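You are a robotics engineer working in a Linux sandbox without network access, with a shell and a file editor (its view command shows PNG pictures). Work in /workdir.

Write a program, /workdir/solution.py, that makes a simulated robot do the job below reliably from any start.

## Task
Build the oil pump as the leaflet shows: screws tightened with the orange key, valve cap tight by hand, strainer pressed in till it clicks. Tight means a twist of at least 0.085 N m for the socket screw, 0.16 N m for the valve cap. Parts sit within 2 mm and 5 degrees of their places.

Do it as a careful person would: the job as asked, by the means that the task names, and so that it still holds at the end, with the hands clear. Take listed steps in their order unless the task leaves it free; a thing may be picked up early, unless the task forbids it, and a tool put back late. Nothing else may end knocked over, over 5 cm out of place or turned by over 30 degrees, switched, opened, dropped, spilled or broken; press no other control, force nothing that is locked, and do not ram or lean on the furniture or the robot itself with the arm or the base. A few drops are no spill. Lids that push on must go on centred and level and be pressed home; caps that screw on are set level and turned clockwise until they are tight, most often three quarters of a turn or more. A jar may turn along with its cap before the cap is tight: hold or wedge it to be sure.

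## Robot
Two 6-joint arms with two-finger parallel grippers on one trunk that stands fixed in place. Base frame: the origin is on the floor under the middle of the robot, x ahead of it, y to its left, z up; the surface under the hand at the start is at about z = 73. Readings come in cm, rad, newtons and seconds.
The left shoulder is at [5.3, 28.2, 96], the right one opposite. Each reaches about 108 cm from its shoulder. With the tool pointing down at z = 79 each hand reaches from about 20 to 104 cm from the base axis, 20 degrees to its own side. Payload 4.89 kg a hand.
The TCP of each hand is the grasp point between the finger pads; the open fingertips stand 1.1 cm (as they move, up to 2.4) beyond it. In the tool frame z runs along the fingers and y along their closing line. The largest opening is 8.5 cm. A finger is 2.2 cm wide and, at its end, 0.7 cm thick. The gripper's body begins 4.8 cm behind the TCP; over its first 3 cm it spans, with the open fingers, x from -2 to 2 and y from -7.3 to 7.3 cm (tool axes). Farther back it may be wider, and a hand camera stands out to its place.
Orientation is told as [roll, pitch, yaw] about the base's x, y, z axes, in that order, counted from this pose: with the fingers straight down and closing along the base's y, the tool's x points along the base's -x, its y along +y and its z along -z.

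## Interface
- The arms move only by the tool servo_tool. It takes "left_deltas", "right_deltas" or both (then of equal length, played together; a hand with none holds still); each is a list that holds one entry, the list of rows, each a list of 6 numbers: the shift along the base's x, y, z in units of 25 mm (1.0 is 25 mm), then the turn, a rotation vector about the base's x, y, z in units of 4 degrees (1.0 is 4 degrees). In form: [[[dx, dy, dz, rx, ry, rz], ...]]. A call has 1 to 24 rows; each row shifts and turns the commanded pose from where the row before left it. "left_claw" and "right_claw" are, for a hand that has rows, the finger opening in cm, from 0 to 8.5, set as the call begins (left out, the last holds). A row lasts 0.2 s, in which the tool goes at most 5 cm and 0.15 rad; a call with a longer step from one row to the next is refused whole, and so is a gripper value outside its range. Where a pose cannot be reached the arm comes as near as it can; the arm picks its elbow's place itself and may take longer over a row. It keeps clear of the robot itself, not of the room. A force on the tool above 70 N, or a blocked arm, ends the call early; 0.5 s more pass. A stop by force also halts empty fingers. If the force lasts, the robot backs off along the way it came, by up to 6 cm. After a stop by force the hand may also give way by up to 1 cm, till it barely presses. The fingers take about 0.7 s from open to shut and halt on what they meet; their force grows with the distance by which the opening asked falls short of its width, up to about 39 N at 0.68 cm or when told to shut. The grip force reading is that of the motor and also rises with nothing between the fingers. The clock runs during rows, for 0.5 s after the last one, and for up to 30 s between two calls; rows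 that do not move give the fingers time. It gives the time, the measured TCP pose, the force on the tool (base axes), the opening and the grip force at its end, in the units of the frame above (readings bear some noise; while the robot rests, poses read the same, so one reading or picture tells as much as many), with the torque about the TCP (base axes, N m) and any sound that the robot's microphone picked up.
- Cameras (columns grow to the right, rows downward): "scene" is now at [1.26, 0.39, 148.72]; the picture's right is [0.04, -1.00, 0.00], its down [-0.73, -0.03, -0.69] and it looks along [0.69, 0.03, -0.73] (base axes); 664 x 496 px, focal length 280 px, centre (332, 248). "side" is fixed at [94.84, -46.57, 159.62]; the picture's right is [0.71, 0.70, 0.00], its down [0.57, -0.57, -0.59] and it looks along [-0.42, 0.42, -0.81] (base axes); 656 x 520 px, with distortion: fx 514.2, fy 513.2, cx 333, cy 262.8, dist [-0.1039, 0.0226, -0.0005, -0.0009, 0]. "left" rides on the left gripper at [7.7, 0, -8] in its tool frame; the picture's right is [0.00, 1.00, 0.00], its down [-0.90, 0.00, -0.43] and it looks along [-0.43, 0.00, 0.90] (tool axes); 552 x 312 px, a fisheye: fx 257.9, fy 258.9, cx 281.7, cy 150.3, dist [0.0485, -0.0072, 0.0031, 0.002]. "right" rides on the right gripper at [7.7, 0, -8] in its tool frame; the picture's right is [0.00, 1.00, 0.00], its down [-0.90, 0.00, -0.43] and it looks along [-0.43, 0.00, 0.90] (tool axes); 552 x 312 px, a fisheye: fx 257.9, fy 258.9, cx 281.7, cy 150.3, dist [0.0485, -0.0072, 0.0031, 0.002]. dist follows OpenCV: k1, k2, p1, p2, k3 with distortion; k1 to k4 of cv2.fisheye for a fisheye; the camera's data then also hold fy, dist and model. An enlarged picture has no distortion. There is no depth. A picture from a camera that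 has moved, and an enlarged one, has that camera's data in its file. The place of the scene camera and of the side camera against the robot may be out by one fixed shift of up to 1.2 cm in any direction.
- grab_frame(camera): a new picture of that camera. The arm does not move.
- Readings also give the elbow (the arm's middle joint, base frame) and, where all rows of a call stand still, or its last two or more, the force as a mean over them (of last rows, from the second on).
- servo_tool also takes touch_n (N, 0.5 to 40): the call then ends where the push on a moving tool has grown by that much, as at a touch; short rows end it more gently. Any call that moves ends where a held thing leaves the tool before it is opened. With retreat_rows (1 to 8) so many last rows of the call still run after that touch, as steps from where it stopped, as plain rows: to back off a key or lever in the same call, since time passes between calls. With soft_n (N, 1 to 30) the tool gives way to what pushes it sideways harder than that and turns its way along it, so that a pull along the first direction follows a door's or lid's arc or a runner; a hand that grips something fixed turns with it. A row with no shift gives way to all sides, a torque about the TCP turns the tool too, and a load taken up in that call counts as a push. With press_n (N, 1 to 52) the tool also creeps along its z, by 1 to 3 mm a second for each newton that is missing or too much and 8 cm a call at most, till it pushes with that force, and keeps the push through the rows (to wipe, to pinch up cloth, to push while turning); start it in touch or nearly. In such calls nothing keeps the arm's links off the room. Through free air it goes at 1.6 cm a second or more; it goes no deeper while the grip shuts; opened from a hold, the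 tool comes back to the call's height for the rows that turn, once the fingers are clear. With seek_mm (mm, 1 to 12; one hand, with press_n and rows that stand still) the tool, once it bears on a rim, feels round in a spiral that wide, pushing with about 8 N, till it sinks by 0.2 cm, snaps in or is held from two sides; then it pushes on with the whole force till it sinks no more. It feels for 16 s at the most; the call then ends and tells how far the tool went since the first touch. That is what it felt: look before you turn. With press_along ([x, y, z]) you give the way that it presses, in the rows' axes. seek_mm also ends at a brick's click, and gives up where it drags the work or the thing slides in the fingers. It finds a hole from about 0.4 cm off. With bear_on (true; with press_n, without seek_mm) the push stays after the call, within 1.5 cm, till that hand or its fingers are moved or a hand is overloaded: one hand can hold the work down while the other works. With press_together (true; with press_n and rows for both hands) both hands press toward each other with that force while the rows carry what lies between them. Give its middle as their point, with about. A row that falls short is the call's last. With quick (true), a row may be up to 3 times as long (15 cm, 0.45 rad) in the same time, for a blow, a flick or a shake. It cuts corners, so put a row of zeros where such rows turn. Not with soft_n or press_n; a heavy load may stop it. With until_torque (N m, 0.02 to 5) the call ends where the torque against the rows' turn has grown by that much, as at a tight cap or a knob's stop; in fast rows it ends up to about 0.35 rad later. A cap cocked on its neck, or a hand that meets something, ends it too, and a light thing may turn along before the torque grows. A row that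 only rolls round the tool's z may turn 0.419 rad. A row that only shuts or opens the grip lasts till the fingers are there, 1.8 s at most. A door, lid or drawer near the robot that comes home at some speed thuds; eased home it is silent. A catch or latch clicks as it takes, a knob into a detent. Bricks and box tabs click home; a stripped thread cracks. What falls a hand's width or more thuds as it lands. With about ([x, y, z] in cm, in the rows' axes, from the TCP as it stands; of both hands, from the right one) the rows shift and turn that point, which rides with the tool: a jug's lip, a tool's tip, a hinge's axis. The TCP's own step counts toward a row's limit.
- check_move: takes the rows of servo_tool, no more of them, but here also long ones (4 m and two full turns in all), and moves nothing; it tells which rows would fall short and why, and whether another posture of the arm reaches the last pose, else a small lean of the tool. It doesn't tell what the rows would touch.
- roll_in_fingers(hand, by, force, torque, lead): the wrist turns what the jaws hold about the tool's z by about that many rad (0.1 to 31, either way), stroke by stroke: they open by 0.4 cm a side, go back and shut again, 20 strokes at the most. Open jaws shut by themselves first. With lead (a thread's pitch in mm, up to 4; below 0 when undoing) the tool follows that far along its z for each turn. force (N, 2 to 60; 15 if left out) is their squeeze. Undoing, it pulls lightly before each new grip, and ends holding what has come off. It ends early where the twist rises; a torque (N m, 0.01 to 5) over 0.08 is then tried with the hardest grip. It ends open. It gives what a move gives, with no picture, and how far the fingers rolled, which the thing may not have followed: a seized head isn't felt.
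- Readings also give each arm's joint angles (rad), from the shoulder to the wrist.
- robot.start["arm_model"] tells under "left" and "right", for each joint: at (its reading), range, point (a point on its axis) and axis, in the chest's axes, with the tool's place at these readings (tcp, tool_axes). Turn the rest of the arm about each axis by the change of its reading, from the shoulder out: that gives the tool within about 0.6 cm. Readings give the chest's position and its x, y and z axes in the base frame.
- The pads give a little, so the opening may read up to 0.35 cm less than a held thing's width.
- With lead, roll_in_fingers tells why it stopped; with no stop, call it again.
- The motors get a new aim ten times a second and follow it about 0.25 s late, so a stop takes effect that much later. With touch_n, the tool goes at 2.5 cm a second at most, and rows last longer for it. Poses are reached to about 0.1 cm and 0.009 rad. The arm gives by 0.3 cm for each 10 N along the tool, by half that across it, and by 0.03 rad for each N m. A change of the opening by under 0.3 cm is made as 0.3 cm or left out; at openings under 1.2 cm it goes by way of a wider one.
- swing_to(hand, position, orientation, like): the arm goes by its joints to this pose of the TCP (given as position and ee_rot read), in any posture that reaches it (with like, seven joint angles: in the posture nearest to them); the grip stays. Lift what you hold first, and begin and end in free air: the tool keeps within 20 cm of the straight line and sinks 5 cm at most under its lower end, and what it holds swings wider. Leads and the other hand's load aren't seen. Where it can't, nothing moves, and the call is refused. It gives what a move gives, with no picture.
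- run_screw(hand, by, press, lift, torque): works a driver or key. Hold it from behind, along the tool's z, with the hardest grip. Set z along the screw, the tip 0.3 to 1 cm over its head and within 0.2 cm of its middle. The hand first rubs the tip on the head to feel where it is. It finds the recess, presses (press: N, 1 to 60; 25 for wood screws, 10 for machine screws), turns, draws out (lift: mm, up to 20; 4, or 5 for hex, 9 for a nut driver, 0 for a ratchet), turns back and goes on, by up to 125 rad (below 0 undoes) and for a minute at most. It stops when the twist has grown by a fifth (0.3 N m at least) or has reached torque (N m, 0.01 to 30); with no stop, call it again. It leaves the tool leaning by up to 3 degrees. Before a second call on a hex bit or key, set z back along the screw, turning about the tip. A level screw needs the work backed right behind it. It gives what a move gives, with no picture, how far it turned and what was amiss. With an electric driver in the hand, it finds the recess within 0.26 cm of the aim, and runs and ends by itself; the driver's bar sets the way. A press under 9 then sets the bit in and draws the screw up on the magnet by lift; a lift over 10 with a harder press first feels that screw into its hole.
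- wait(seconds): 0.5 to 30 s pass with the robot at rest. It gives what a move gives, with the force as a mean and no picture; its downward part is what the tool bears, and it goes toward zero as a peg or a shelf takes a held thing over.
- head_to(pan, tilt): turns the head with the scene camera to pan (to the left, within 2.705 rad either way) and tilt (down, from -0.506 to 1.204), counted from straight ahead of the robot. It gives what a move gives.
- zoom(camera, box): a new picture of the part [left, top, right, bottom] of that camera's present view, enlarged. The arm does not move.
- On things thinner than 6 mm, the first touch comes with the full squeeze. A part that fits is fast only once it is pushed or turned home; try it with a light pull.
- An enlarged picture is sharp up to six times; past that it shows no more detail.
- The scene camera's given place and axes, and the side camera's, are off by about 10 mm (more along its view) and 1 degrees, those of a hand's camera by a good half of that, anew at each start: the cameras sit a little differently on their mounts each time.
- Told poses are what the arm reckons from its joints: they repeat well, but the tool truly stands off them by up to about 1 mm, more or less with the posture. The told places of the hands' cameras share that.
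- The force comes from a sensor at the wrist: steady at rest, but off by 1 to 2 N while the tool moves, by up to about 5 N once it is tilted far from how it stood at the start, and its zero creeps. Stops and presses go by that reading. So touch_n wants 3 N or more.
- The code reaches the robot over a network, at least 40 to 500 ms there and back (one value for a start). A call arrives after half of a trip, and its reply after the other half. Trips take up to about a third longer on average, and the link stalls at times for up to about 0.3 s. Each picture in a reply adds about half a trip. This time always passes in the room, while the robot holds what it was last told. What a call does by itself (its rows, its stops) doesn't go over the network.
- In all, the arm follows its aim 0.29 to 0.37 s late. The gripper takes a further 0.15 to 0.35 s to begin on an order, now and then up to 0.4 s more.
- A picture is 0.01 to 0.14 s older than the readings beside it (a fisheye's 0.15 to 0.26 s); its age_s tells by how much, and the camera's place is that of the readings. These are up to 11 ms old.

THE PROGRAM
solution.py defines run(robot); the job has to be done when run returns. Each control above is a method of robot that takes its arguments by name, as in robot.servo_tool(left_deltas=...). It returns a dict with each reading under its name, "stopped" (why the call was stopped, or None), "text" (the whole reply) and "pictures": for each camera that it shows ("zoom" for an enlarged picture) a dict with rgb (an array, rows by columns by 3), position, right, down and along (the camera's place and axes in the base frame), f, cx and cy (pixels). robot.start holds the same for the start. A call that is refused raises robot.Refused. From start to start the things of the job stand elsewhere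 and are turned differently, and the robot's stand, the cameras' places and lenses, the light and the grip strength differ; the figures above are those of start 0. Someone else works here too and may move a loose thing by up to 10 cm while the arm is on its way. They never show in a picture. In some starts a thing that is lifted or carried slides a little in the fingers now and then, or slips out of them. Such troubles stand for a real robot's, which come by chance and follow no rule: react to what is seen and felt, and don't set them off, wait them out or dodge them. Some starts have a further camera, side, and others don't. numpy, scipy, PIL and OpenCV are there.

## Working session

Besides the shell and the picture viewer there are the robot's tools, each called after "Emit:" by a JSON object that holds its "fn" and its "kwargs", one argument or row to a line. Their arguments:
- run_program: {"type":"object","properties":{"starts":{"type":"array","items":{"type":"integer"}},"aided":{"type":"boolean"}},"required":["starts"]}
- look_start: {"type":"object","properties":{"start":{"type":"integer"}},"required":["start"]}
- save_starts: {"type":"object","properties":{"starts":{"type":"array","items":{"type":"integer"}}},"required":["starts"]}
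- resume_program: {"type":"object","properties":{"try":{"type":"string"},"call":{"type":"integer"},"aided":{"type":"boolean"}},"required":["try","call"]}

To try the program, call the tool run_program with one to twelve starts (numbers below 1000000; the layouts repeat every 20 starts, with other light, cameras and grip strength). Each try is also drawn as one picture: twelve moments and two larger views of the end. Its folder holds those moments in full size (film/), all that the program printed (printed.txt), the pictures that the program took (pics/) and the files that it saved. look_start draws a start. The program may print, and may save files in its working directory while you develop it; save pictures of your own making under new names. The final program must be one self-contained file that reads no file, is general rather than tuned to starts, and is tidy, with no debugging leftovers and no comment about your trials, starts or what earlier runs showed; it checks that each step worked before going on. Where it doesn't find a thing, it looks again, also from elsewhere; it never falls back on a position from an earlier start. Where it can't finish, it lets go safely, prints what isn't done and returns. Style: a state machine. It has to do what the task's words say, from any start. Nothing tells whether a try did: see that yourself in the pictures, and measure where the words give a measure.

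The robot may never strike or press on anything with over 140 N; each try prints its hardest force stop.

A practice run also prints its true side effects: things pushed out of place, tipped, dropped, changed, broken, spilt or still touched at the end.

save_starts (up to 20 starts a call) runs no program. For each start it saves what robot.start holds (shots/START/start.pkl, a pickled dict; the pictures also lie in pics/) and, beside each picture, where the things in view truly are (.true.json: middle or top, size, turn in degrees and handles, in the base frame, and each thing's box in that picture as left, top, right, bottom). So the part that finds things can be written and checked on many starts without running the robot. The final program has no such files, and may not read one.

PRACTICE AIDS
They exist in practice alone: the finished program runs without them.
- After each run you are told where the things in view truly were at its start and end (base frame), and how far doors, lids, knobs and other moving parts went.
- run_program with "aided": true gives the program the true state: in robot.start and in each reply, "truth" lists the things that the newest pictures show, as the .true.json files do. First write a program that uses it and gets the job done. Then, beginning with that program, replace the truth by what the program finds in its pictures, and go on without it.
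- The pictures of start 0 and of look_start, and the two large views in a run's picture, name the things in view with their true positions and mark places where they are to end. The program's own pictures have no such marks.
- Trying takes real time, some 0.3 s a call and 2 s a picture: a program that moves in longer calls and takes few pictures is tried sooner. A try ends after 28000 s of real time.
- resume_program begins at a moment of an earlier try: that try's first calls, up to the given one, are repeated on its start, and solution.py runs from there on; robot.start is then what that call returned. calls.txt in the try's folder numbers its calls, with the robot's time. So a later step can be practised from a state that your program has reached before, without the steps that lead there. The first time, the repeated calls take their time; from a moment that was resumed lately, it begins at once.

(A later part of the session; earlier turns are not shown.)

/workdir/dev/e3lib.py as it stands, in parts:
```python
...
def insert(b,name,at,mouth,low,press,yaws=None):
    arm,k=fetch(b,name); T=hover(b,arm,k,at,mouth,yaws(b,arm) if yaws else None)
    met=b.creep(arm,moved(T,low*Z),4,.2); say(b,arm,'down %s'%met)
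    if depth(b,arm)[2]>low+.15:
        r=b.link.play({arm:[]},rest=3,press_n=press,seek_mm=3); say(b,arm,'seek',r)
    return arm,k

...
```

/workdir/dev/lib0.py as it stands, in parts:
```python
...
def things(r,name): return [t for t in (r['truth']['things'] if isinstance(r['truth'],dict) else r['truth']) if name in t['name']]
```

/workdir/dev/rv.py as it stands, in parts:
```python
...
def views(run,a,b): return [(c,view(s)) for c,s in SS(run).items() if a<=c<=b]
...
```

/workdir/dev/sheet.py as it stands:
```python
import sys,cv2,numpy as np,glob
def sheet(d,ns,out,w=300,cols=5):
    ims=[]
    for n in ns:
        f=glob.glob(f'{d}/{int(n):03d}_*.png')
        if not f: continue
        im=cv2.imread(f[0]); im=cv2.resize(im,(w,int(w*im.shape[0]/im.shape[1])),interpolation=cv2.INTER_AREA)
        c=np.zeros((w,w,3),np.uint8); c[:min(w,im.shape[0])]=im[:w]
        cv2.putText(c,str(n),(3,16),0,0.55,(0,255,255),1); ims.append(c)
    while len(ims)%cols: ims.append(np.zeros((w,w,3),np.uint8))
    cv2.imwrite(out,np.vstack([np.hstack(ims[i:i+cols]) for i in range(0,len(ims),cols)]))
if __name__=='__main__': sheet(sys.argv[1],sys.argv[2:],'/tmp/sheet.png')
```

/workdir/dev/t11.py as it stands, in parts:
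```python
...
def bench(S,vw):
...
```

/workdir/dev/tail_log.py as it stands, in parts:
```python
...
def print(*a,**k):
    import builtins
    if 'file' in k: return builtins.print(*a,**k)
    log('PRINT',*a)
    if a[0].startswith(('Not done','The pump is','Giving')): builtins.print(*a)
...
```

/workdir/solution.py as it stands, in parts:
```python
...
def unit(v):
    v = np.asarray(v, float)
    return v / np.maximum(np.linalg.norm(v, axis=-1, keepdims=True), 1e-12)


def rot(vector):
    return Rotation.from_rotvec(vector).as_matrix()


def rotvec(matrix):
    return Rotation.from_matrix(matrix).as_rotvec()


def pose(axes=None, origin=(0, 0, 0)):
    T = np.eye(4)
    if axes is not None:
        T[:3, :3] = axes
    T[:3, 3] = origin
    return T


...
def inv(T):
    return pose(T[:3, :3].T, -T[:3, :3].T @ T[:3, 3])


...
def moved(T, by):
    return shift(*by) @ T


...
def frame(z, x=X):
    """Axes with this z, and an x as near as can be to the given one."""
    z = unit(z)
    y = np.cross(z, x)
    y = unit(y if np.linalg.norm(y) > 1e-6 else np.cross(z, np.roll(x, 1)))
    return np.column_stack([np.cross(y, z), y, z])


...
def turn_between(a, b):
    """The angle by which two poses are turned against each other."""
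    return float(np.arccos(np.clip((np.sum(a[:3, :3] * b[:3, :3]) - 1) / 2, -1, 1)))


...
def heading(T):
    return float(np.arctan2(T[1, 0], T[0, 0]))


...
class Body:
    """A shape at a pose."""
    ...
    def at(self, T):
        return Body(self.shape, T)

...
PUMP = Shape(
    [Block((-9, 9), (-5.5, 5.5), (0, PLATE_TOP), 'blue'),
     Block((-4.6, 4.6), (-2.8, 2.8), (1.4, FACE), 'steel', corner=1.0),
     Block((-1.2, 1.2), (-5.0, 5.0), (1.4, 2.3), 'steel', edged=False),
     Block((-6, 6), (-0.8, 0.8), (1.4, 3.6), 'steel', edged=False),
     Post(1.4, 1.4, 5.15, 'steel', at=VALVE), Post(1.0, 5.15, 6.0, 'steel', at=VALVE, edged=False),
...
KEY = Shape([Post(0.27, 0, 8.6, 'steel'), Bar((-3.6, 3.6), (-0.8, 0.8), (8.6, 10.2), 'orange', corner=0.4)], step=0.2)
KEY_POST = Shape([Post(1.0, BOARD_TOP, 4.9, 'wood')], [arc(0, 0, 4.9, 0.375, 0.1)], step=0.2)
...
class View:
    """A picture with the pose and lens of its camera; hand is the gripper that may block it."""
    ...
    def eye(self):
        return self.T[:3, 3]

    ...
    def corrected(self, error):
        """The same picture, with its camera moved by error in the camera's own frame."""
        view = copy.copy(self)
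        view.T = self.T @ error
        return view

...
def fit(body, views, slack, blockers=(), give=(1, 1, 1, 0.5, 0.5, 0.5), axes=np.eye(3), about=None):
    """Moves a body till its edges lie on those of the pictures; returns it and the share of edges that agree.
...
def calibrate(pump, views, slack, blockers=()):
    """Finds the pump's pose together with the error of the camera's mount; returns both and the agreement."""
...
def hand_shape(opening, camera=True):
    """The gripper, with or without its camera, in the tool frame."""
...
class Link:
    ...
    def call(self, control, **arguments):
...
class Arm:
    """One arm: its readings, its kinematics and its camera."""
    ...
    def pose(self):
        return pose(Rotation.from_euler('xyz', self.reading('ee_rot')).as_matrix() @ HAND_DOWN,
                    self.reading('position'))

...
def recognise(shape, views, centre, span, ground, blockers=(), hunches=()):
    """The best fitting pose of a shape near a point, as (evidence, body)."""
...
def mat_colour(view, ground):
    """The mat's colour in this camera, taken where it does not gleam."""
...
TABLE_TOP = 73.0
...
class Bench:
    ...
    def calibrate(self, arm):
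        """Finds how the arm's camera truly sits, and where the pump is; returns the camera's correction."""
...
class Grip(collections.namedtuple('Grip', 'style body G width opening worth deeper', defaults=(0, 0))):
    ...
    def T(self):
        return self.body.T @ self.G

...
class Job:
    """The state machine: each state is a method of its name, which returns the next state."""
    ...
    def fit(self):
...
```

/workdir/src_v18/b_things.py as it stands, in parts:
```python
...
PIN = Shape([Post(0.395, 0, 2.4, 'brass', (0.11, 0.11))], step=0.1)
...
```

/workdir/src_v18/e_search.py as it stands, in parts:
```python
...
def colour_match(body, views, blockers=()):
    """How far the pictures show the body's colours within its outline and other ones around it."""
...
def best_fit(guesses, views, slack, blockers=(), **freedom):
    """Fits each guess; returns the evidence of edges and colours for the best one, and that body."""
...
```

View /tmp/sheet.png

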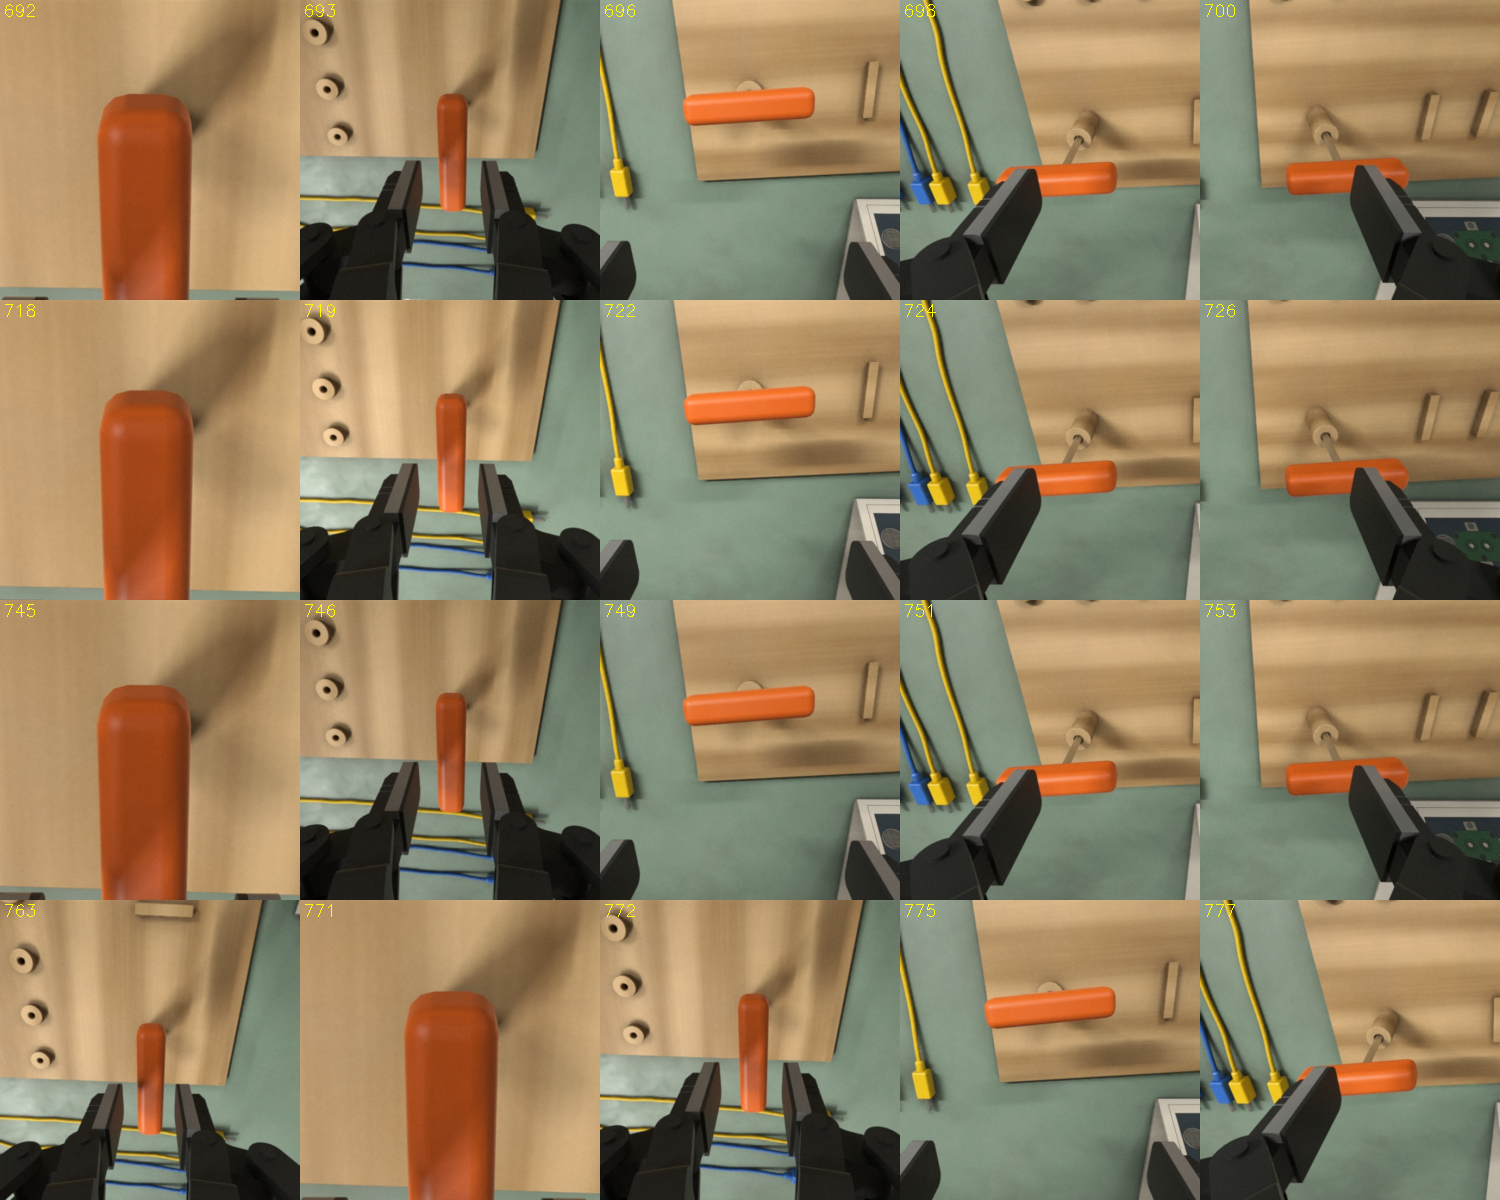

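```bash
cd /workdir; cat src/e_search.py; sed -n 1,60p src/g_grips.py; ls keep/018/p111 | grep png | head -40 | tr '\n' ' '
```

```text
# -------------------------------------------------------------------- search

class Patch:
    """The part of a view around a point, resampled so that a shape has a standard size in it."""

    def __init__(self, view, shape, centre, span):
        self.shape, self.eye, self.scale = shape, view.eye, 26 / shape.reach
        self.axes, self.far = frame(centre - view.eye), np.linalg.norm(centre - view.eye)
        self.span = int(span * self.scale) + 1
        self.half = self.span + 42
        line = np.arange(-self.half, self.half + 1) / self.scale
        pixels = view.project(centre + grid(line, line) @ self.axes[:, :2].T)
        blur = max(0.3, 0.6 * np.linalg.norm(pixels[self.half, self.half] - pixels[self.half, self.half + 1]))
        clear = view.within(pixels) & (view.sample(view.silhouette(filter(None, [view.hand])), pixels) == 0)
        self.shown = clear[self.half - 20:self.half + 21, self.half - 20:self.half + 21].mean()

        tones = cv2.GaussianBlur(view.sample(cv2.GaussianBlur(view.tones, (0, 0), blur), pixels), (0, 0), 0.8)
        down, right = np.gradient(tones, axis=(0, 1))
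        power = (down ** 2 + right ** 2).sum(2) + 0.009 ** 2
        maps = {'straight': (down ** 2 - right ** 2).sum(2) / power, 'slanted': 2 * (down * right).sum(2) / power}
        maps.update({s.stuff: view.sample(view.likeness(s.stuff), pixels) for s in shape.solids})
        size = 2 * self.span + 1
        self.windows = {
            name: sliding_window_view(cv2.GaussianBlur(np.float32(image * clear), (0, 0), 0.7), (size, size))
            for name, image in maps.items()}

    def place(self, points):
        c = (points - self.eye) @ self.axes
        return c[..., :2] / c[..., 2:] * self.far * self.scale

    def gather(self, name, points):
        index = np.clip(self.place(points).round().astype(int) + 42, 0, 84)
        return self.windows[name][index[:, 0], index[:, 1]]

    def scores(self, axes, middle):
        """How well the shape, turned so, matches at each shift in the picture."""
        if self.shape.round:
            axes = frame(axes[:, 2], self.eye - middle)
        T = pose(axes, middle - axes @ self.shape.middle)
        (points, tangents), patches = self.shape.look((self.eye - middle) @ axes)
        points, tangents = apply(T, points[::2]), tangents[::2] @ axes.T
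        along = self.place(points + 0.01 * tangents) - self.place(points)
        weights = np.linalg.norm(along, axis=1)
        a, b = (along / (weights[:, None] + 1e-9)).T
        edges = (np.tensordot(weights * (b * b - a * a), self.gather('straight', points), 1)
                 - np.tensordot(weights * 2 * a * b, self.gather('slanted', points), 1)) / weights.sum()
        colour = 0.0
        for side, weight in ((0, 1.0), (1, -0.8)):
            samples = [self.gather(name, apply(T, patch[side][::2])) for name, patch in patches.items()]
            colour = colour + weight * np.concatenate(samples).mean(0)
        return edges + 0.6 * colour


def attitudes(shape, odd=False):
    """The ways in which a part usually lies, or the odd ones in which it may have come to rest."""
    if shape.round:
        tilts = np.radians([0, 14, 28, 45, 63, 78, 90, 104, 122, 145, 180])
        return [frame(bearing(a, tilt)) for tilt in tilts for a in spread(0, 2 * np.pi, 0.25 / max(np.sin(tilt), 0.01))]
    leans = [(tilt, 0) for tilt in (0, 30, 60, 90, 120, 180)]
    if odd:
        leans = itertools.product((22, 46, 68, 95, 158), range(30, 180 if shape is KEY else 360, 30))
    return [rot(a * Z) @ rot(np.radians(tilt) * X) @ rot(np.radians(roll) * Z)
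            for tilt, roll in leans for a in spread(0, 2 * np.pi, 0.2)]


def scan(shape, views, centre, span, ground, odd=False, keep=4):
    """Tries a shape in all attitudes near a point, on the ground or on something low; returns the best bodies."""
    patches = [Patch(view, shape, centre, 1.3 * span + 0.4) for view in views if view.within(view.project(centre))]
    patches = [patch for patch in patches if patch.shown > 0.6]
    if not patches:
        return []
    stride = max(0.06 * shape.reach, span / 9)
    line = np.arange(-int(span / stride), int(span / stride) + 1) * stride
    rises = np.arange(0, 1.8, stride)
    hull, lookups, found = shape.surface(0.5) - shape.middle, {}, []
    for axes in attitudes(shape, odd):
        lift = round((ground - (hull @ axes[2]).min() - centre[2]) / stride)
        if lift not in lookups:
            places = centre + grid(line, line, rises + lift * stride).reshape(-1, 3)
            lookups[lift] = places, [p.place(places).round().astype(int) + p.span + 1 for p in patches]
        places, indices = lookups[lift]
        total = sum(np.pad(patch.scores(axes, centre), 1)[tuple(np.clip(index, 0, 2 * patch.span + 2).T)]
                    for patch, index in zip(patches, indices)) / len(patches)
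        found.append((float(total.max()), Body(shape, pose(axes, places[total.argmax()] - axes @ shape.middle))))
    best = []
    for _, body in sorted(found, key=lambda pair: -pair[0]):
        if len(best) < keep and all(
                (angle(body.axis, other.axis) if shape.round else turn_between(body.T, other.T)) > 0.5
                for other in best):
            best.append(body)
    return best


def colour_match(body, views, blockers=()):
    """How far the pictures show the body's colours within its outline and other ones around it."""
    sums, counts = np.zeros(2), np.zeros(2)
    for view in views:
        axes = frame(body.axis, view.eye - body.middle) if body.shape.round else body.T[:3, :3]
        T = pose(axes, body.T[:3, 3])
        for stuff, sides in body.shape.look((view.eye - body.middle) @ axes)[1].items():
            for side, points in enumerate(sides):
                points = apply(T, points)
                points = points[view.shows(points, blockers)]
                if len(points):
                    sums[side] += view.sample(view.likeness(stuff), view.project(points)[None]).sum()
                    counts[side] += len(points)
    return float(sums / np.maximum(counts, 1) @ (1, -0.8))


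def best_fit(guesses, views, slack, blockers=(), **freedom):
    """Fits each guess; returns the evidence of edges and colours for the best one, and that body."""
    found = [(0.0, None)]
    for guess in guesses:
        body, edges = fit(guess, views, slack, blockers, **freedom)
        on_its_head = body.axis[2] < -0.8
        found.append((edges + 0.5 * colour_match(body, views, blockers) - 0.06 * on_its_head, body))
    return max(found, key=lambda pair: pair[0])


def bore_down(cap, views):
    """The cap, turned end for end if the pictures show its bore at the other end."""
    def bore(body):
        points, tangents = CAP.marks[0]
        votes = 0.0
        for view in views:
            if angle(view.eye - body.middle, -body.axis) < 1.3:
                offsets, weights, _ = view.edge_offsets(apply(body.T, points), tangents @ body.T[:3, :3].T, 0.15)
                votes += np.mean(weights * np.exp(-(offsets / 0.12) ** 2)) - 0.35
        return votes

    return max((cap, cap.at(cap.T @ turned(pose(), np.pi * X, CAP.middle))), key=bore)


def recognise(shape, views, centre, span, ground, blockers=(), hunches=()):
    """The best fitting pose of a shape near a point, as (evidence, body)."""
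    slack = 0.13 * shape.reach
    evidence, body = best_fit([*hunches, *scan(shape, views, centre, span, ground)], views, slack, blockers)
    if body and not shape.round and evidence < 0.9:
        evidence, body = best_fit([body, *scan(shape, views, centre, span, ground, odd=True, keep=6)],
                                  views, slack, blockers)
    if body and shape is CAP:
        evidence, body = best_fit([bore_down(body, views)], views, slack, blockers)
    return evidence, body


def blobs(views, stuff, radius, table, known, count):
    """The places on the table where the pictures most agree on a spot of this stuff and size."""
    eye, ground = np.mean([view.eye for view in views], 0), table.high[2]
    low, high = np.maximum(eye - 42, table.low), np.minimum(eye + 42, table.high)
    level = grid(np.arange(low[0], high[0], 0.3), np.arange(low[1], high[1], 0.3), [ground])[:, :, 0]
    spots = []
    for view in views:
        clear = 1 - view.silhouette([*known, *filter(None, [view.hand])])
        size = 0.75 * radius * np.mean(view.f) / (view.eye[2] - ground)
        down, right = np.gradient(cv2.GaussianBlur(view.likeness(stuff) * clear, (0, 0), size))
        (a, b), (_, c) = np.gradient(down), np.gradient(right)
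        spots.append((size ** 2 * np.sqrt(np.maximum(a * c - b * b, 0)) * (a < 0), clear))
    heats = []
    rises = np.arange(0.4, 1.5 + 2 * radius, 0.7)
    for rise in rises:
        total, seen = 0.0, 0.0
        for view, (spot, clear) in zip(views, spots):
            pixels = view.project(level + rise * Z)
            shown = view.within(pixels, 6) * view.sample(clear, pixels)
            total, seen = total + shown * np.sqrt(np.maximum(view.sample(spot, pixels), 0)), seen + shown
        heats.append(total / np.maximum(seen + 0.2, 1.6))
    heat = np.max(heats, 0)
    peaks = np.argwhere((heat == ndimage.maximum_filter(heat, int(2 * (radius + 0.6) / 0.3))) & (heat > 0.1))
    peaks = sorted(map(tuple, peaks), key=lambda peak: -heat[peak])[:count]
    return [level[peak] + rises[np.argmax([h[peak] for h in heats])] * Z for peak in peaks]


def mat_colour(view, ground):
    """The mat's colour in this camera, taken where it does not gleam."""
    pixels = view.project(grid(np.arange(36.0, 85), np.arange(-45.0, 50), [ground])[:, :, 0])
    logs = np.log(view.sample(cv2.GaussianBlur(view.rgb, (0, 0), 1), pixels)[view.within(pixels)] + 3.0)
    red, green, blue = logs.T
    logs = logs[(green > red) & (green > blue) & (2 * green - red - blue < 0.5)]
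    return np.exp(np.median(logs[logs[:, 1] < np.median(logs[:, 1])], 0))


class Plan:
    """The pictures laid on a level plane."""
    STEP = 0.4

    def __init__(self, views, height):
        self.places = grid(np.arange(15, 115, self.STEP), np.arange(-85, 90, self.STEP), [height])[:, :, 0]
        self.layers = []
        for view in views:
            pixels = view.project(self.places)
            shown = view.within(pixels, 8) & (view.sample(view.silhouette([view.hand]), pixels) == 0)
            self.layers.append((view, pixels, shown / np.linalg.norm(self.places - view.eye, axis=-1) ** 4))

    def share(self, stuff):
        total = sum(weight * view.sample(view.likeness(stuff), pixels) for view, pixels, weight in self.layers)
        return np.float32(total / (sum(weight for _, _, weight in self.layers) + 1e-15))

    def slab(self, image, shape, yaws, ground):
        """Lays the shape's first block where the image is brightest under it and darkest around it."""
        block = shape.solids[0]
        line = np.arange(-50, 51) * self.STEP
        found = []
        for yaw in yaws:
            gap = block.distance(grid(line, line, [block.high[2]])[:, :, 0] @ rot(yaw * Z))
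            inside, around = gap < 1e-6, (gap > 0.4) & (gap < 2)
            heat = cv2.filter2D(image, -1, np.float32(inside / inside.sum() - 0.6 * around / around.sum()))
            x, y, _ = self.places[np.unravel_index(heat.argmax(), heat.shape)]
            found.append((float(heat.max()), Body(shape, pose(rot(yaw * Z), (x, y, ground)))))
        return max(found, key=lambda pair: pair[0])


# --------------------------------------------------------------------- grips

class Kind:
    """A kind of part.

    count: how many there are. sure: the evidence from which it counts as seen.
    blob: the stuff and radius by which it shows from afar, and how far its middle may be from there.
    top: the width, and the height of the fingertips on it, for a grip along its axis.
    flank: the width, the lower and upper end of the stretch, and its distance from the axis, for a grip
    from the side that leaves the top to the other hand. twin: a turn after which it looks the same.
    """

    def __init__(self, name, shape, count, sure, blob, top, flank, twin=None):
        self.name, self.shape, self.count, self.sure = name, shape, count, sure
        self.blob, self.top, self.flank, self.twin = blob, top, flank, twin

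    def twins(self, body):
        if self.twin is None:
            return [body]
        return [body, body.at(body.T @ turned(pose(), np.pi * self.twin, self.shape.middle))]


KINDS = {kind.name: kind for kind in (
    Kind('long gear', LONG_GEAR, 1, 0.6, ('grey', 1.6, 1.9), (1.2, 4.2), (3.4, 1.1, 2.9, 0)),
    Kind('short gear', SHORT_GEAR, 1, 0.56, ('grey', 1.6, 1.6), (1.2, 2.85), (3.4, 1.1, 2.45, 0)),
    Kind('plunger', PLUNGER, 1, 0.6, ('steel', 0.6, 1.4), (0.6, 3.35), (1.2, 0.1, 1.8, 0)),
    Kind('spring', SPRING, 1, 0.8, ('red', 0.7, 1.1), (1.06, 2.1), (1.06, 0.0, 1.8, 0), twin=X),
    Kind('cap', CAP, 1, 0.7, ('brass', 1.5, 1.3), (3.0, 1.3), (3.0, 0.0, 1.05, 0)),
    Kind('strainer', STRAINER, 1, 0.54, ('grey', 1.9, 1.7), (4.2, 2.65), (2.0, 1.2, 2.25, 0)),
    Kind('cover', COVER, 1, 0.75, ('green', 3.2, 2.5), (5.6, 0.12), (5.6, 0.0, 1.0, 2.5)),
    Kind('pin', PIN, 2, 0.72, ('brass', 0.55, 0.85), (0.8, 1.5), (0.8, 0.1, 1.2, 0), twin=X),
    Kind('screw', SCREW, 3, 0.65, ('black', 0.55, 0.8), (1.0, 1.36), (0.58, 0.08, 1.1, 0)),
    Kind('key', KEY, 1, 0.75, ('orange', 1.5, 5.2), (1.6, 7.4), (0.54, 4.2, 6.8, 0), twin=Z))}
LOOKALIKES = {'long gear': 'short gear', 'short gear': 'long gear'}


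class Style(enum.Enum):
    TOP = 'along its axis, fit for setting it in'
    FLANK = 'from the side, fit for handing it over'
    ROUGH = 'anyhow, fit only for laying it elsewhere'


class Grip(collections.namedtuple('Grip', 'style body G width opening worth deeper', defaults=(0, 0))):
    """A way to take a body.

    G is the tool's pose in the body's frame, and opening the width to come with. The fingertips go on
    by deeper if the surface under the body lets them.
    """

    @property
    def T(self):
        return self.body.T @ self.G

    def flipped(self):
        return self._replace(G=self.G @ np.diag([-1.0, -1.0, 1.0, 1.0]))


def pinch(width, point, ahead, closing, depth=0.0, across=0.0):
000_left.png 000_right.png 000_scene.png 000_side.png 002_left.png 003_right.png 007_zoom.png 009_zoom.png 012_zoom.png 014_zoom.png 017_zoom.png 019_zoom.png 021_zoom.png 025_zoom.png 028_zoom.png 030_zoom.png 033_zoom.png 035_zoom.png 038_right.png 039_zoom.png 040_zoom.png 041_zoom.png 042_zoom.png 044_right.png 045_zoom.png 046_zoom.png 047_zoom.png 048_zoom.png 052_left.png 053_zoom.png 054_zoom.png 055_zoom.png 056_zoom.png 059_left.png 060_zoom.png 061_zoom.png 062_zoom.png 063_zoom.png 066_zoom.png 068_zoom.png 
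```

```bash
cd /workdir; export OMP_NUM_THREADS=1 OPENBLAS_NUM_THREADS=1; cat > dev/off.py <<'E'
"""Offline views from a plain run's pics."""
import sys,json,glob,cv2,numpy as np
sys.path.insert(0,'/workdir')
from solution import *
np.set_printoptions(precision=2,suppress=True,linewidth=170)
MOUNT=pose(frame(np.array((-0.43,0,0.9)),np.array((0,1.,0))),(7.7,0,-8))
def load(d,n,white=np.ones(3),err=np.eye(4),opening=8.5):
    f=glob.glob(f'{d}/{n:03d}_*.png')[0]; p=json.load(open(f[:-3]+'json')); rgb=cv2.imread(f)[...,::-1].copy()
    told=pose(frame(np.array(p['along']),np.array(p['right'])),p['position'])
    return View(rgb,told@err,p['f'],(p['cx'],p['cy']),white,p.get('dist'),Body(hand_shape(opening,False),told@inv(MOUNT)))
def calib(d,wide,ns,xy,yaw):
    white=mat_colour(load(d,wide),TABLE_TOP); views=[load(d,n,white) for n in ns]; found=[]
    for half in (0,np.pi):
        start=Body(PUMP,pose(rot((yaw+half)*Z),(*xy,TABLE_TOP)))
        seen,_=max((fit(start.at(moved(start.T,(x,y,0))),views[:1],0.7,give=(1,1,1,.01,.01,.1)) for x in(-1,0,1) for y in(-1,0,1)),key=lambda p:p[1])
        for share in (0,.5,1):
            x,y=(seen.T+share*(start.T-seen.T))[:2,3]
            guess=seen.at(pose(rot(heading(seen.T)*Z),(x,y,TABLE_TOP)))
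            first=inv(views[0].T)@guess.T@inv(seen.T)@views[0].T
            placed,error,_=calibrate(guess,[v.corrected(first) for v in views],1.0)
            placed,rest,agree=calibrate(placed,[v.corrected(first@error) for v in views],.25)
            found.append((agree,placed,first@error@rest))
    return (white,*max(found,key=lambda t:t[0]))
E
cat > /tmp/a.py <<'E'
sys_path=__import__('sys').path; sys_path.insert(0,'/workdir/dev')
from off import *
d='/workdir/keep/018/p111'
white,agree,pump,err=calib(d,3,[25,28,30,33,35],(66.9,9.4),np.arctan2(15.7-3.3,69-64.8))
print(agree,pump.T[:3,3],err[:3,3],np.degrees(rotvec(err[:3,:3])))
for ns in ([66,68,70],[696,698,700],[722,724,726],[749,751,753],[775,777,779]):
    vs=[load(d,n,white,err) for n in ns if glob.glob(f'{d}/{n:03d}_*.png')]
    if ns[0]==66: continue
    # axis crossing of the zoom centres
    A=sum(np.eye(3)-np.outer(u,u) for u in [unit(v.T[:3,:3]@np.array([*( (np.array(v.rgb.shape[1::-1])/2-v.centre)/v.f),1])) for v in vs])
    b=sum((np.eye(3)-np.outer(u,u))@v.eye for v,u in [(v,unit(v.T[:3,:3]@np.array([*( (np.array(v.rgb.shape[1::-1])/2-v.centre)/v.f),1]))) for v in vs])
    c=np.linalg.solve(A,b)
    e,k=recognise(KEY,vs,np.array([c[0],c[1],79.]),3,73.5)
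    post,ag=fit(Body(KEY_POST,pose(np.eye(3),(*k.T[:2,3],73))),vs,0.4,[k],give=(.5,.5,.01,1e-4,1e-4,.02))
    print(ns,'aim',c,'key',round(e,2),k.T[:3,3],k.axis,np.degrees(heading(k.T)),'post',post.T[:3,3],round(ag,2),'eye',vs[0].eye)
E
python3 /tmp/a.py
```

```text
0.7114861996717091 [66.88  9.27 72.89] [0.23 0.71 0.03] [-0.34  0.35 -0.81]
[696, 698, 700] aim [ 82.44 -23.6   81.44] key 0.9 [ 82.26 -23.41  73.52] [-0.02 -0.01  1.  ] 94.83834384461373 post [ 82.1  -23.41  73.  ] 0.54 eye [ 79.88 -23.64  99.95]
[722, 724, 726] aim [ 82.42 -23.61  81.44] key 0.85 [ 82.1  -23.26  73.64] [-0.   -0.04  1.  ] 95.2663847506518 post [ 82.02 -23.48  73.  ] 0.56 eye [ 79.93 -23.62  99.92]
[749, 751, 753] aim [ 82.38 -23.62  81.48] key 0.82 [ 81.69 -23.02  73.69] [ 0.04 -0.07  1.  ] -83.88722859090224 post [ 81.44 -23.24  73.  ] 0.19 eye [ 79.96 -23.55  99.86]
[775, 777, 779] aim [ 82.41 -23.64  81.51] key 0.82 [ 81.69 -23.    73.64] [ 0.05 -0.07  1.  ] 96.92622300165807 post [ 81.46 -23.2   73.  ] 0.19 eye [ 79.96 -23.61  99.94]
```

```bash
cd /workdir; awk '$4=="wait"{print}' runs/018_start114/calls.txt; awk '$4=="grab_frame"{printf "%s(%s) ", $1,$2}' runs/018_start114/calls.txt | cut -c1-1800; echo; ls keep/018/p114 | grep -E 'left.png|right.png' | tr '\n' ' ' | cut -c1-1800; ls shots | head -30
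```

```text
1042 1416.4 s wait
1383 1899.6 s wait
2032 3162.7 s wait
2250 3831.7 s wait
2(1.6) 3(1.6) 31(48.6) 37(51.0) 44(56.6) 50(59.1) 156(238.1) 162(240.6) 180(262.8) 186(265.2) 204(286.9) 210(289.3) 230(314.7) 236(317.1) 256(339.9) 262(342.4) 268(346.6) 274(349.0) 280(352.5) 286(354.9) 305(377.2) 311(379.3) 329(397.2) 335(399.7) 354(423.3) 360(425.6) 367(433.5) 373(435.7) 392(461.4) 398(463.9) 405(469.5) 411(472.0) 502(608.5) 508(611.0) 578(725.8) 584(728.2) 602(753.0) 608(755.4) 626(781.9) 632(784.4) 652(810.7) 658(813.3) 733(975.6) 739(978.0) 757(1024.1) 763(1026.7) 781(1061.4) 787(1063.8) 807(1094.8) 813(1097.2) 832(1128.1) 838(1130.6) 857(1161.0) 863(1163.4) 881(1187.2) 887(1189.2) 907(1229.7) 913(1232.1) 932(1268.0) 938(1270.2) 958(1306.5) 964(1308.7) 983(1337.5) 989(1340.1) 1008(1369.8) 1014(1372.2) 1052(1436.2) 1058(1438.6) 1076(1463.2) 1082(1465.7) 1100(1493.5) 1106(1496.0) 1126(1524.8) 1132(1527.3) 1150(1573.2) 1156(1575.7) 1174(1607.7) 1180(1610.1) 1198(1637.0) 1204(1639.4) 1223(1671.9) 1229(1673.9) 1249(1713.9) 1255(1716.3) 1274(1751.2) 1280(1753.5) 1299(1783.4) 1305(1785.7) 1324(1815.3) 1330(1817.7) 1349(1849.0) 1355(1851.4) 1393(1919.7) 1399(1922.3) 1417(1947.7) 1423(1950.1) 1441(1975.6) 1447(1978.0) 1467(2006.2) 1473(2008.6) 1491(2054.8) 1497(2057.2) 1515(2090.9) 1521(2093.3) 1539(2119.4) 1545(2121.8) 1564(2153.4) 1570(2155.5) 1590(2199.3) 1596(2201.7) 1617(2245.3) 1623(2247.6) 1643(2285.0) 1649(2287.4) 1668(2317.0) 1674(2319.4) 1693(2345.6) 1699(2348.1) 2225(3772.5) 2258(3839.6) 2264(3841.4) 2308(3941.2) 

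000_left.png 000_right.png 002_left.png 003_right.png 038_right.png 044_right.png 052_left.png 059_left.png 1013_right.png 1019_right.png 1039_left.png 1045_left.png 1064_right.png 1070_right.png 1109_right.png 1115_right.png 1134_right.png 1140_right.png 1158_right.png 1164_right.png 1184_left.png 1190_left.png 1209_left.png 1215_left.png 1233_left.png 1239_left.png 1257_left.png 1263_left.png 1283_right.png 1289_right.png 1309_right.png 1315_right.png 1335_left.png 1341_left.png 1360_right.png 1366_right.png 1385_left.png 1391_left.png 1411_right.png 1417_right.png 1455_right.png 1461_right.png 1480_right.png 1486_right.png 1504_right.png 1510_right.png 1530_left.png 1536_left.png 1555_left.png 1561_left.png 1579_left.png 1585_left.png 1603_left.png 1609_left.png 1629_right.png 1635_right.png 1655_right.png 1661_right.png 1682_left.png 1688_left.png 1709_right.png 1715_right.png 1734_left.png 1740_left.png 1759_right.png 1765_right.png 181_right.png 188_right.png 207_right.png 213_right.png 2300_right.png 2333_left.png 2339_left.png 233_right.png 2384_left.png 239_right.png 260_left.png 266_left.png 288_left.png 294_left.png 300_left.png 306_left.png 312_left.png 318_left.png 338_right.png 345_right.png 363_right.png 370_right.png 390_left.png 396_left.png 403_right.png 409_right.png 429_left.png 435_left.png 442_right.png 449_right.png 544_right.png 550_right.png 623_right.png 629_right.png 648_right.png 654_right.png 673_right.png 679_right.png 699_left.png 705_left.png 783_left.png 789_left.png 808_left.png 814_left.png 832_left.png 838_left.png 859_right.png 865_right.png 885_left.png 891_left.png 910_right.png 916_right.png 935_right.png 941_right.png 961_right.png 967_right.png 987_left.png 993_left.png 
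0
1
10
11
12
13
14
15
16
17
18
19
2
3
4
5
6
7
8
9
```

```bash
cd /workdir; python3 dev/sheet.py keep/018/p114 $(ls keep/018/p114 | grep png | awk -F_ '$1>=22 && $1<=50 || $1>=168&&$1<=206 {print $1+0}' | sort -n | head -30)
```

```text
(no output)
```

View /tmp/sheet.png

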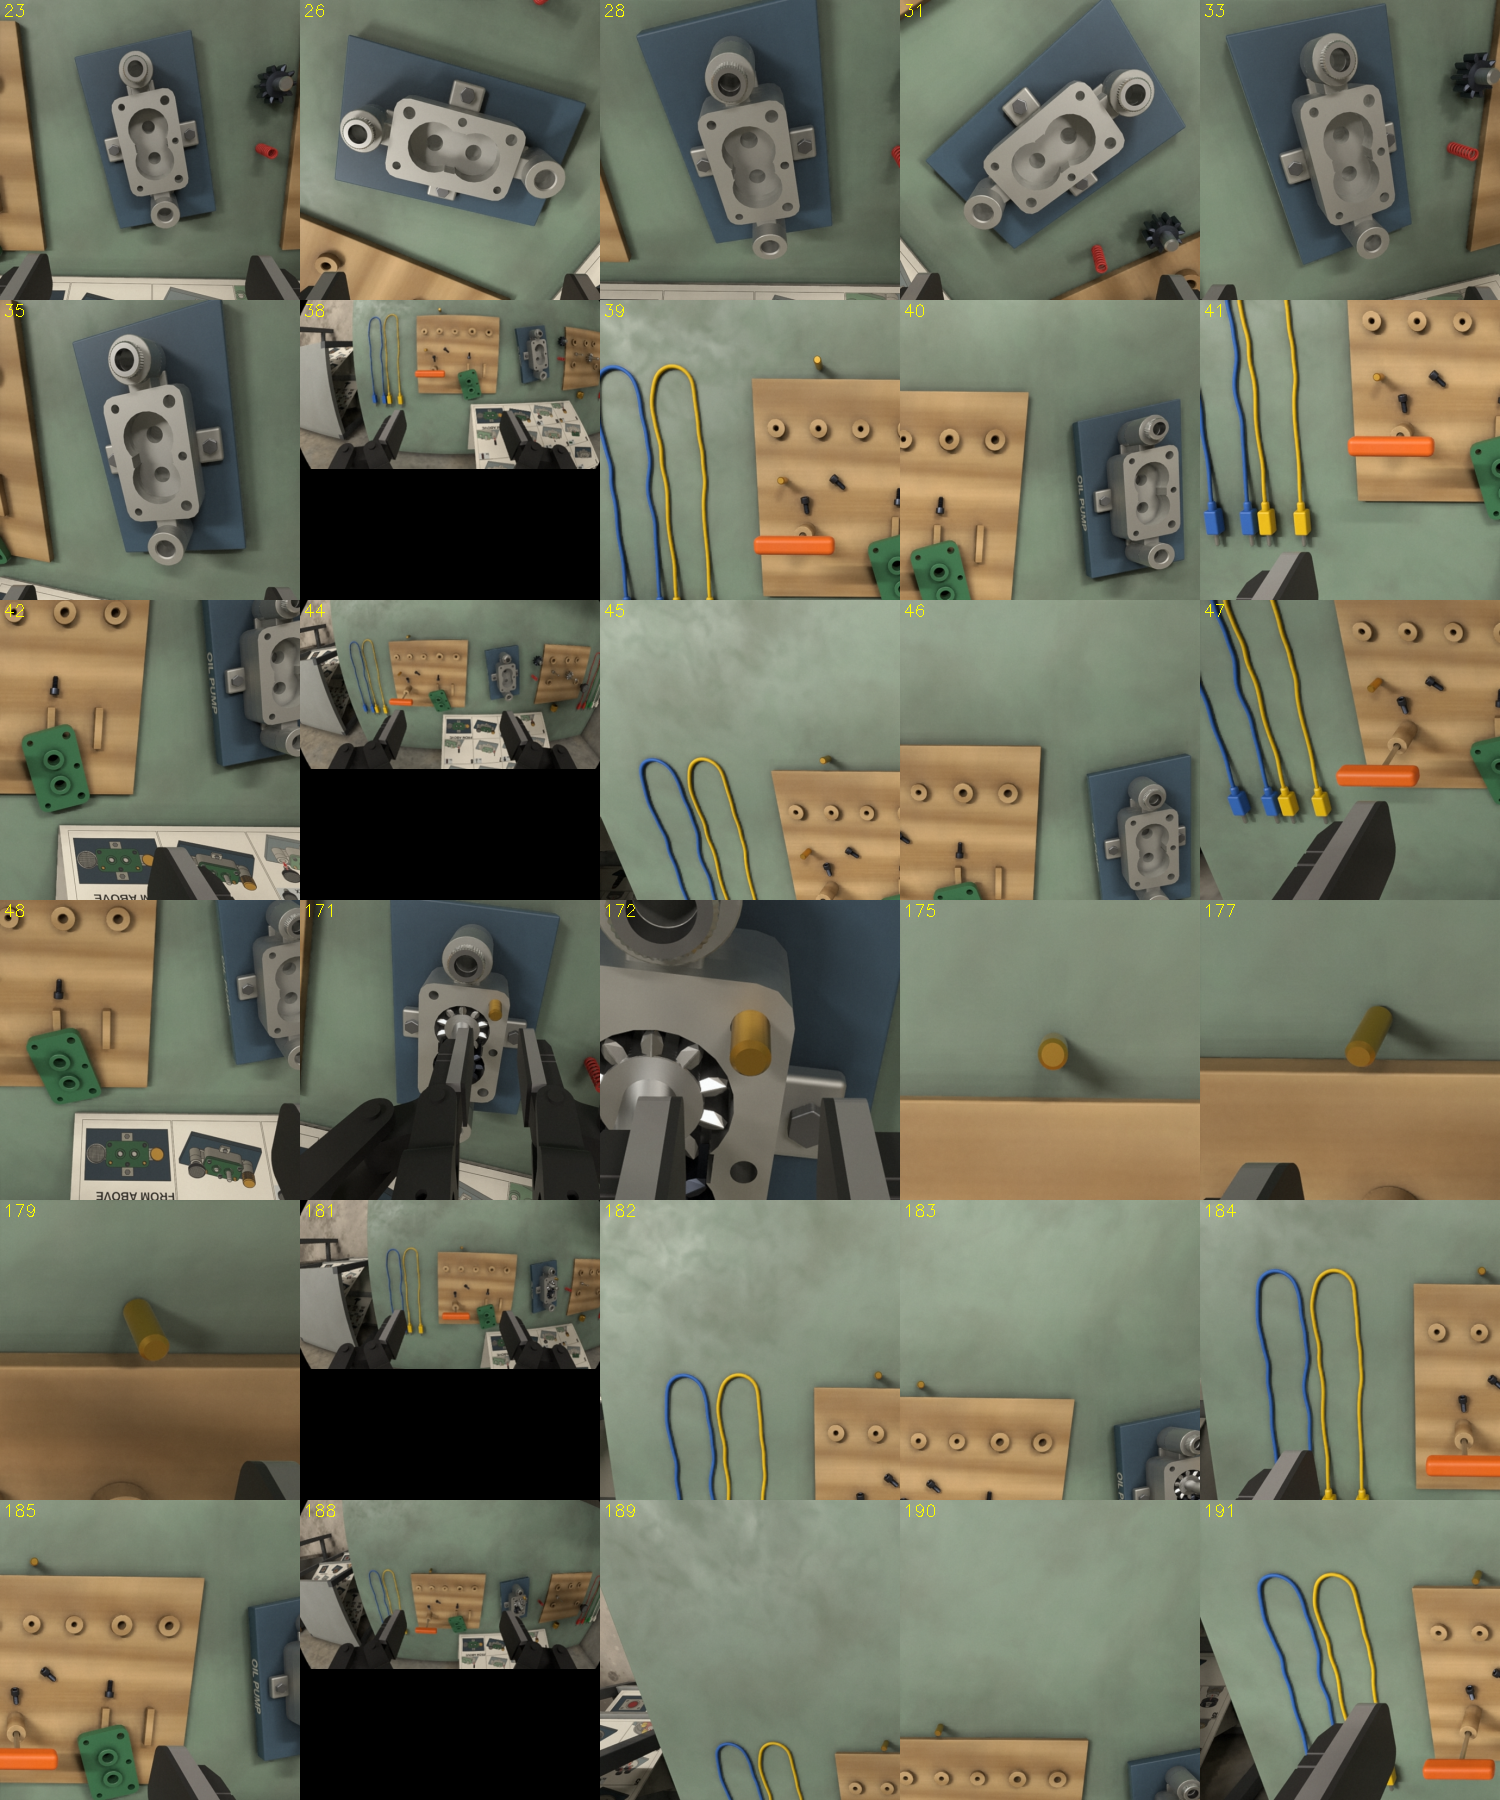

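```bash
cd /workdir; export OMP_NUM_THREADS=1 OPENBLAS_NUM_THREADS=1; cat >> dev/off.py <<'E'
def aim(vs):
    us=[unit(v.T[:3,:3]@np.array([*((np.array(v.rgb.shape[1::-1])/2-v.centre)/v.f),1])) for v in vs]
    P=[np.eye(3)-np.outer(u,u) for u in us]
    return np.linalg.solve(sum(P),sum(p@v.eye for p,v in zip(P,vs)))
def calib_all(d,wide,ns,xy,yaw,dxy=(0,0)):
    white=mat_colour(load(d,wide),TABLE_TOP); views=[load(d,n,white) for n in ns]; found=[]
    for half in (0,np.pi):
        start=Body(PUMP,pose(rot((yaw+half)*Z),(*xy,TABLE_TOP)))
        seen,_=max((fit(start.at(moved(start.T,(x,y,0))),views[:1],0.7,give=(1,1,1,.01,.01,.1)) for x in(-1,0,1) for y in(-1,0,1)),key=lambda p:p[1])
        for share in (0,.5,1):
            x,y=(seen.T+share*(start.T-seen.T))[:2,3]
            guess=seen.at(pose(rot(heading(seen.T)*Z),(x,y,TABLE_TOP)))
            first=inv(views[0].T)@guess.T@inv(seen.T)@views[0].T
            placed,error,_=calibrate(guess,[v.corrected(first) for v in views],1.0)
            placed,rest,agree=calibrate(placed,[v.corrected(first@error) for v in views],.25)
            e=first@error@rest
            each=[fit(placed,[v.corrected(e)],0.1,give=(1e-3,)*6)[1] for v in views]
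            found.append((agree,placed,e,each))
    return white,views,found
E
cat > /tmp/a.py <<'E'
sys_path=__import__('sys').path; sys_path.insert(0,'/workdir/dev')
from off import *
d='/workdir/keep/018/p114'
print(sorted(int(f.split('/')[-1][:-9]) for f in glob.glob(d+'/0[0-3]?_zoom.png')))
yaw=np.arctan2(4.6-1.8,76-63.3)
for wide,ns in ((2,None),(3,[23,26,28,31,33,35])):
    ns=ns or [n for n in sorted(int(f.split('/')[-1][:-9]) for f in glob.glob(d+'/0[0-2]?_zoom.png')) if n<22]
    white,views,found=calib_all(d,wide,ns,(69.5,3.2),yaw)
    print(white)
    for a,p,e,each in found: print('%.2f'%a,p.T[:3,3],'%.1f'%np.degrees(heading(p.T)),e[:3,3],np.degrees(rotvec(e[:3,:3])),np.array(each))
a,p,err,_=max(found,key=lambda t:t[0])
vs=[load(d,n,white,err) for n in (175,177,179)]
c=aim(vs); print(c)
e,b=recognise(PIN,vs,np.array([c[0],c[1],74.2]),0.9,73); print(e,b.T[:3,3],b.axis,colour_match(b,vs))
for v in vs: print(best_fit([b],[v],0.15)[0], (best_fit([b],[v],0.15,give=(1,1,.01,.01,.01,.01))[1].T-b.T)[:3,3])
E
python3 /tmp/a.py
```

```text
[7, 9, 12, 14, 17, 19, 23, 26, 28, 31, 33, 35, 39]
[118. 129. 109.]
0.63 [69.61  3.1  73.05] 13.4 [-0.13  0.56  0.51] [ 0.68 -0.11 -0.93] [0.73 0.8  0.47 0.8  0.62 0.78]
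0.63 [69.61  3.1  73.05] 13.4 [-0.13  0.56  0.51] [ 0.68 -0.11 -0.93] [0.73 0.8  0.47 0.8  0.62 0.78]
0.63 [69.61  3.1  73.05] 13.4 [-0.14  0.56  0.51] [ 0.68 -0.11 -0.93] [0.73 0.8  0.47 0.8  0.62 0.78]
0.40 [69.61  3.1  73.05] -166.9 [-0.13  0.56  0.54] [ 0.69 -0.21 -0.62] [0.5  0.49 0.33 0.5  0.41 0.48]
0.40 [69.61  3.1  73.05] -166.9 [-0.13  0.56  0.54] [ 0.69 -0.2  -0.64] [0.5  0.49 0.33 0.5  0.41 0.47]
0.40 [69.61  3.1  73.05] -166.9 [-0.13  0.56  0.54] [ 0.69 -0.2  -0.64] [0.5  0.49 0.33 0.5  0.41 0.48]
[100. 110.  93.]
0.67 [69.63  3.17 73.06] 14.0 [-0.38 -0.03 -0.35] [ 0.68  1.15 -1.7 ] [0.73 0.82 0.63 0.81 0.75 0.76]
0.67 [69.63  3.17 73.06] 14.0 [-0.38 -0.03 -0.35] [ 0.68  1.15 -1.69] [0.73 0.82 0.63 0.81 0.75 0.76]
0.67 [69.63  3.17 73.06] 14.0 [-0.38 -0.03 -0.35] [ 0.68  1.16 -1.7 ] [0.73 0.82 0.63 0.81 0.75 0.76]
0.44 [69.63  3.17 73.07] -166.4 [-0.23 -0.06 -0.31] [ 0.65  0.72 -1.43] [0.49 0.53 0.47 0.55 0.53 0.45]
0.44 [69.63  3.17 73.07] -166.4 [-0.23 -0.06 -0.31] [ 0.65  0.72 -1.42] [0.48 0.53 0.47 0.55 0.53 0.45]
0.44 [69.63  3.17 73.07] -166.5 [-0.23 -0.06 -0.31] [ 0.66  0.71 -1.38] [0.48 0.53 0.47 0.55 0.53 0.45]
[ 57.52 -27.49  75.49]
0.6826793526141692 [ 57.66 -27.2   72.79] [-0.01 -0.01  1.  ] 0.49656338919544823
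0.32924946661549936 [ 0.04 -0.18  0.  ]
0.9282860310712668 [ 0.23 -0.13 -0.  ]
1.035793231592916 [-0. -0.  0.]
```

```bash
cd /workdir; cat > dev/settle.py <<'E'


# ---- development only
np.set_printoptions(precision=3,suppress=True,linewidth=170)
_cv=Arm.close_view
def _twice(self,point,radius):
    p0=self.pose; t0=self.link.readings['clock']
    a=_cv(self,point,radius); t1=self.link.readings['clock']; age=self.link.readings['pictures']['zoom']['age_s']; p1=self.pose
    self.link.call('wait',seconds=1)
    b=_cv(self,point,radius)
    ga,gb=(cv2.cvtColor(v.rgb,cv2.COLOR_RGB2GRAY).astype(np.float32) for v in (a,b))
    s=np.array(cv2.phaseCorrelate(ga,gb,cv2.createHanningWindow(ga.shape[::-1],cv2.CV_32F))[0]) if ga.shape==gb.shape else np.zeros(2)
    s=s-(b.centre-a.centre)
    print(self.side,'dt %.2f age %.2f'%(t1-t0,age),'image shift cm',s/a.f*np.linalg.norm(point-a.eye),'pose: reply->pic',(p1-p0)[:3,3],'pic->later',(self.pose-p1)[:3,3],'%.4f'%turn_between(self.pose,p1))
    return b
Arm.close_view=_twice
def run(robot):
    job=Job(robot); job.calibrate()
    for arm in job.bench.arms: print(arm.side,arm.mount_error[:3,3],np.degrees(rotvec(arm.mount_error[:3,:3])))
    p=job.bench.things['pump']; print(p.T[:3,3],np.degrees(heading(p.T)))
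    print([t for t in robot.start.get('truth',[]) if 'oil pump' in str(t)][:1])
E
cat src/*.py dev/settle.py > solution.py; python3 -m py_compile solution.py; for d in runs/018_*; do echo -n "$d "; awk '$4=="zoom"&&p=="servo_tool"{s+=$2-t;n++} {p=$4;t=$2} END{print s/n}' $d/calls.txt; done
```

```text
runs/018_start103 0.143256
runs/018_start104 0.196386
runs/018_start105 0.0762821
runs/018_start108 0.0818653
runs/018_start110 0.0661202
runs/018_start111 0.0571429
runs/018_start114 0.0610413
runs/018_start115 0.222165
runs/018_start118 0.120889
runs/018_start119 0.181139
```

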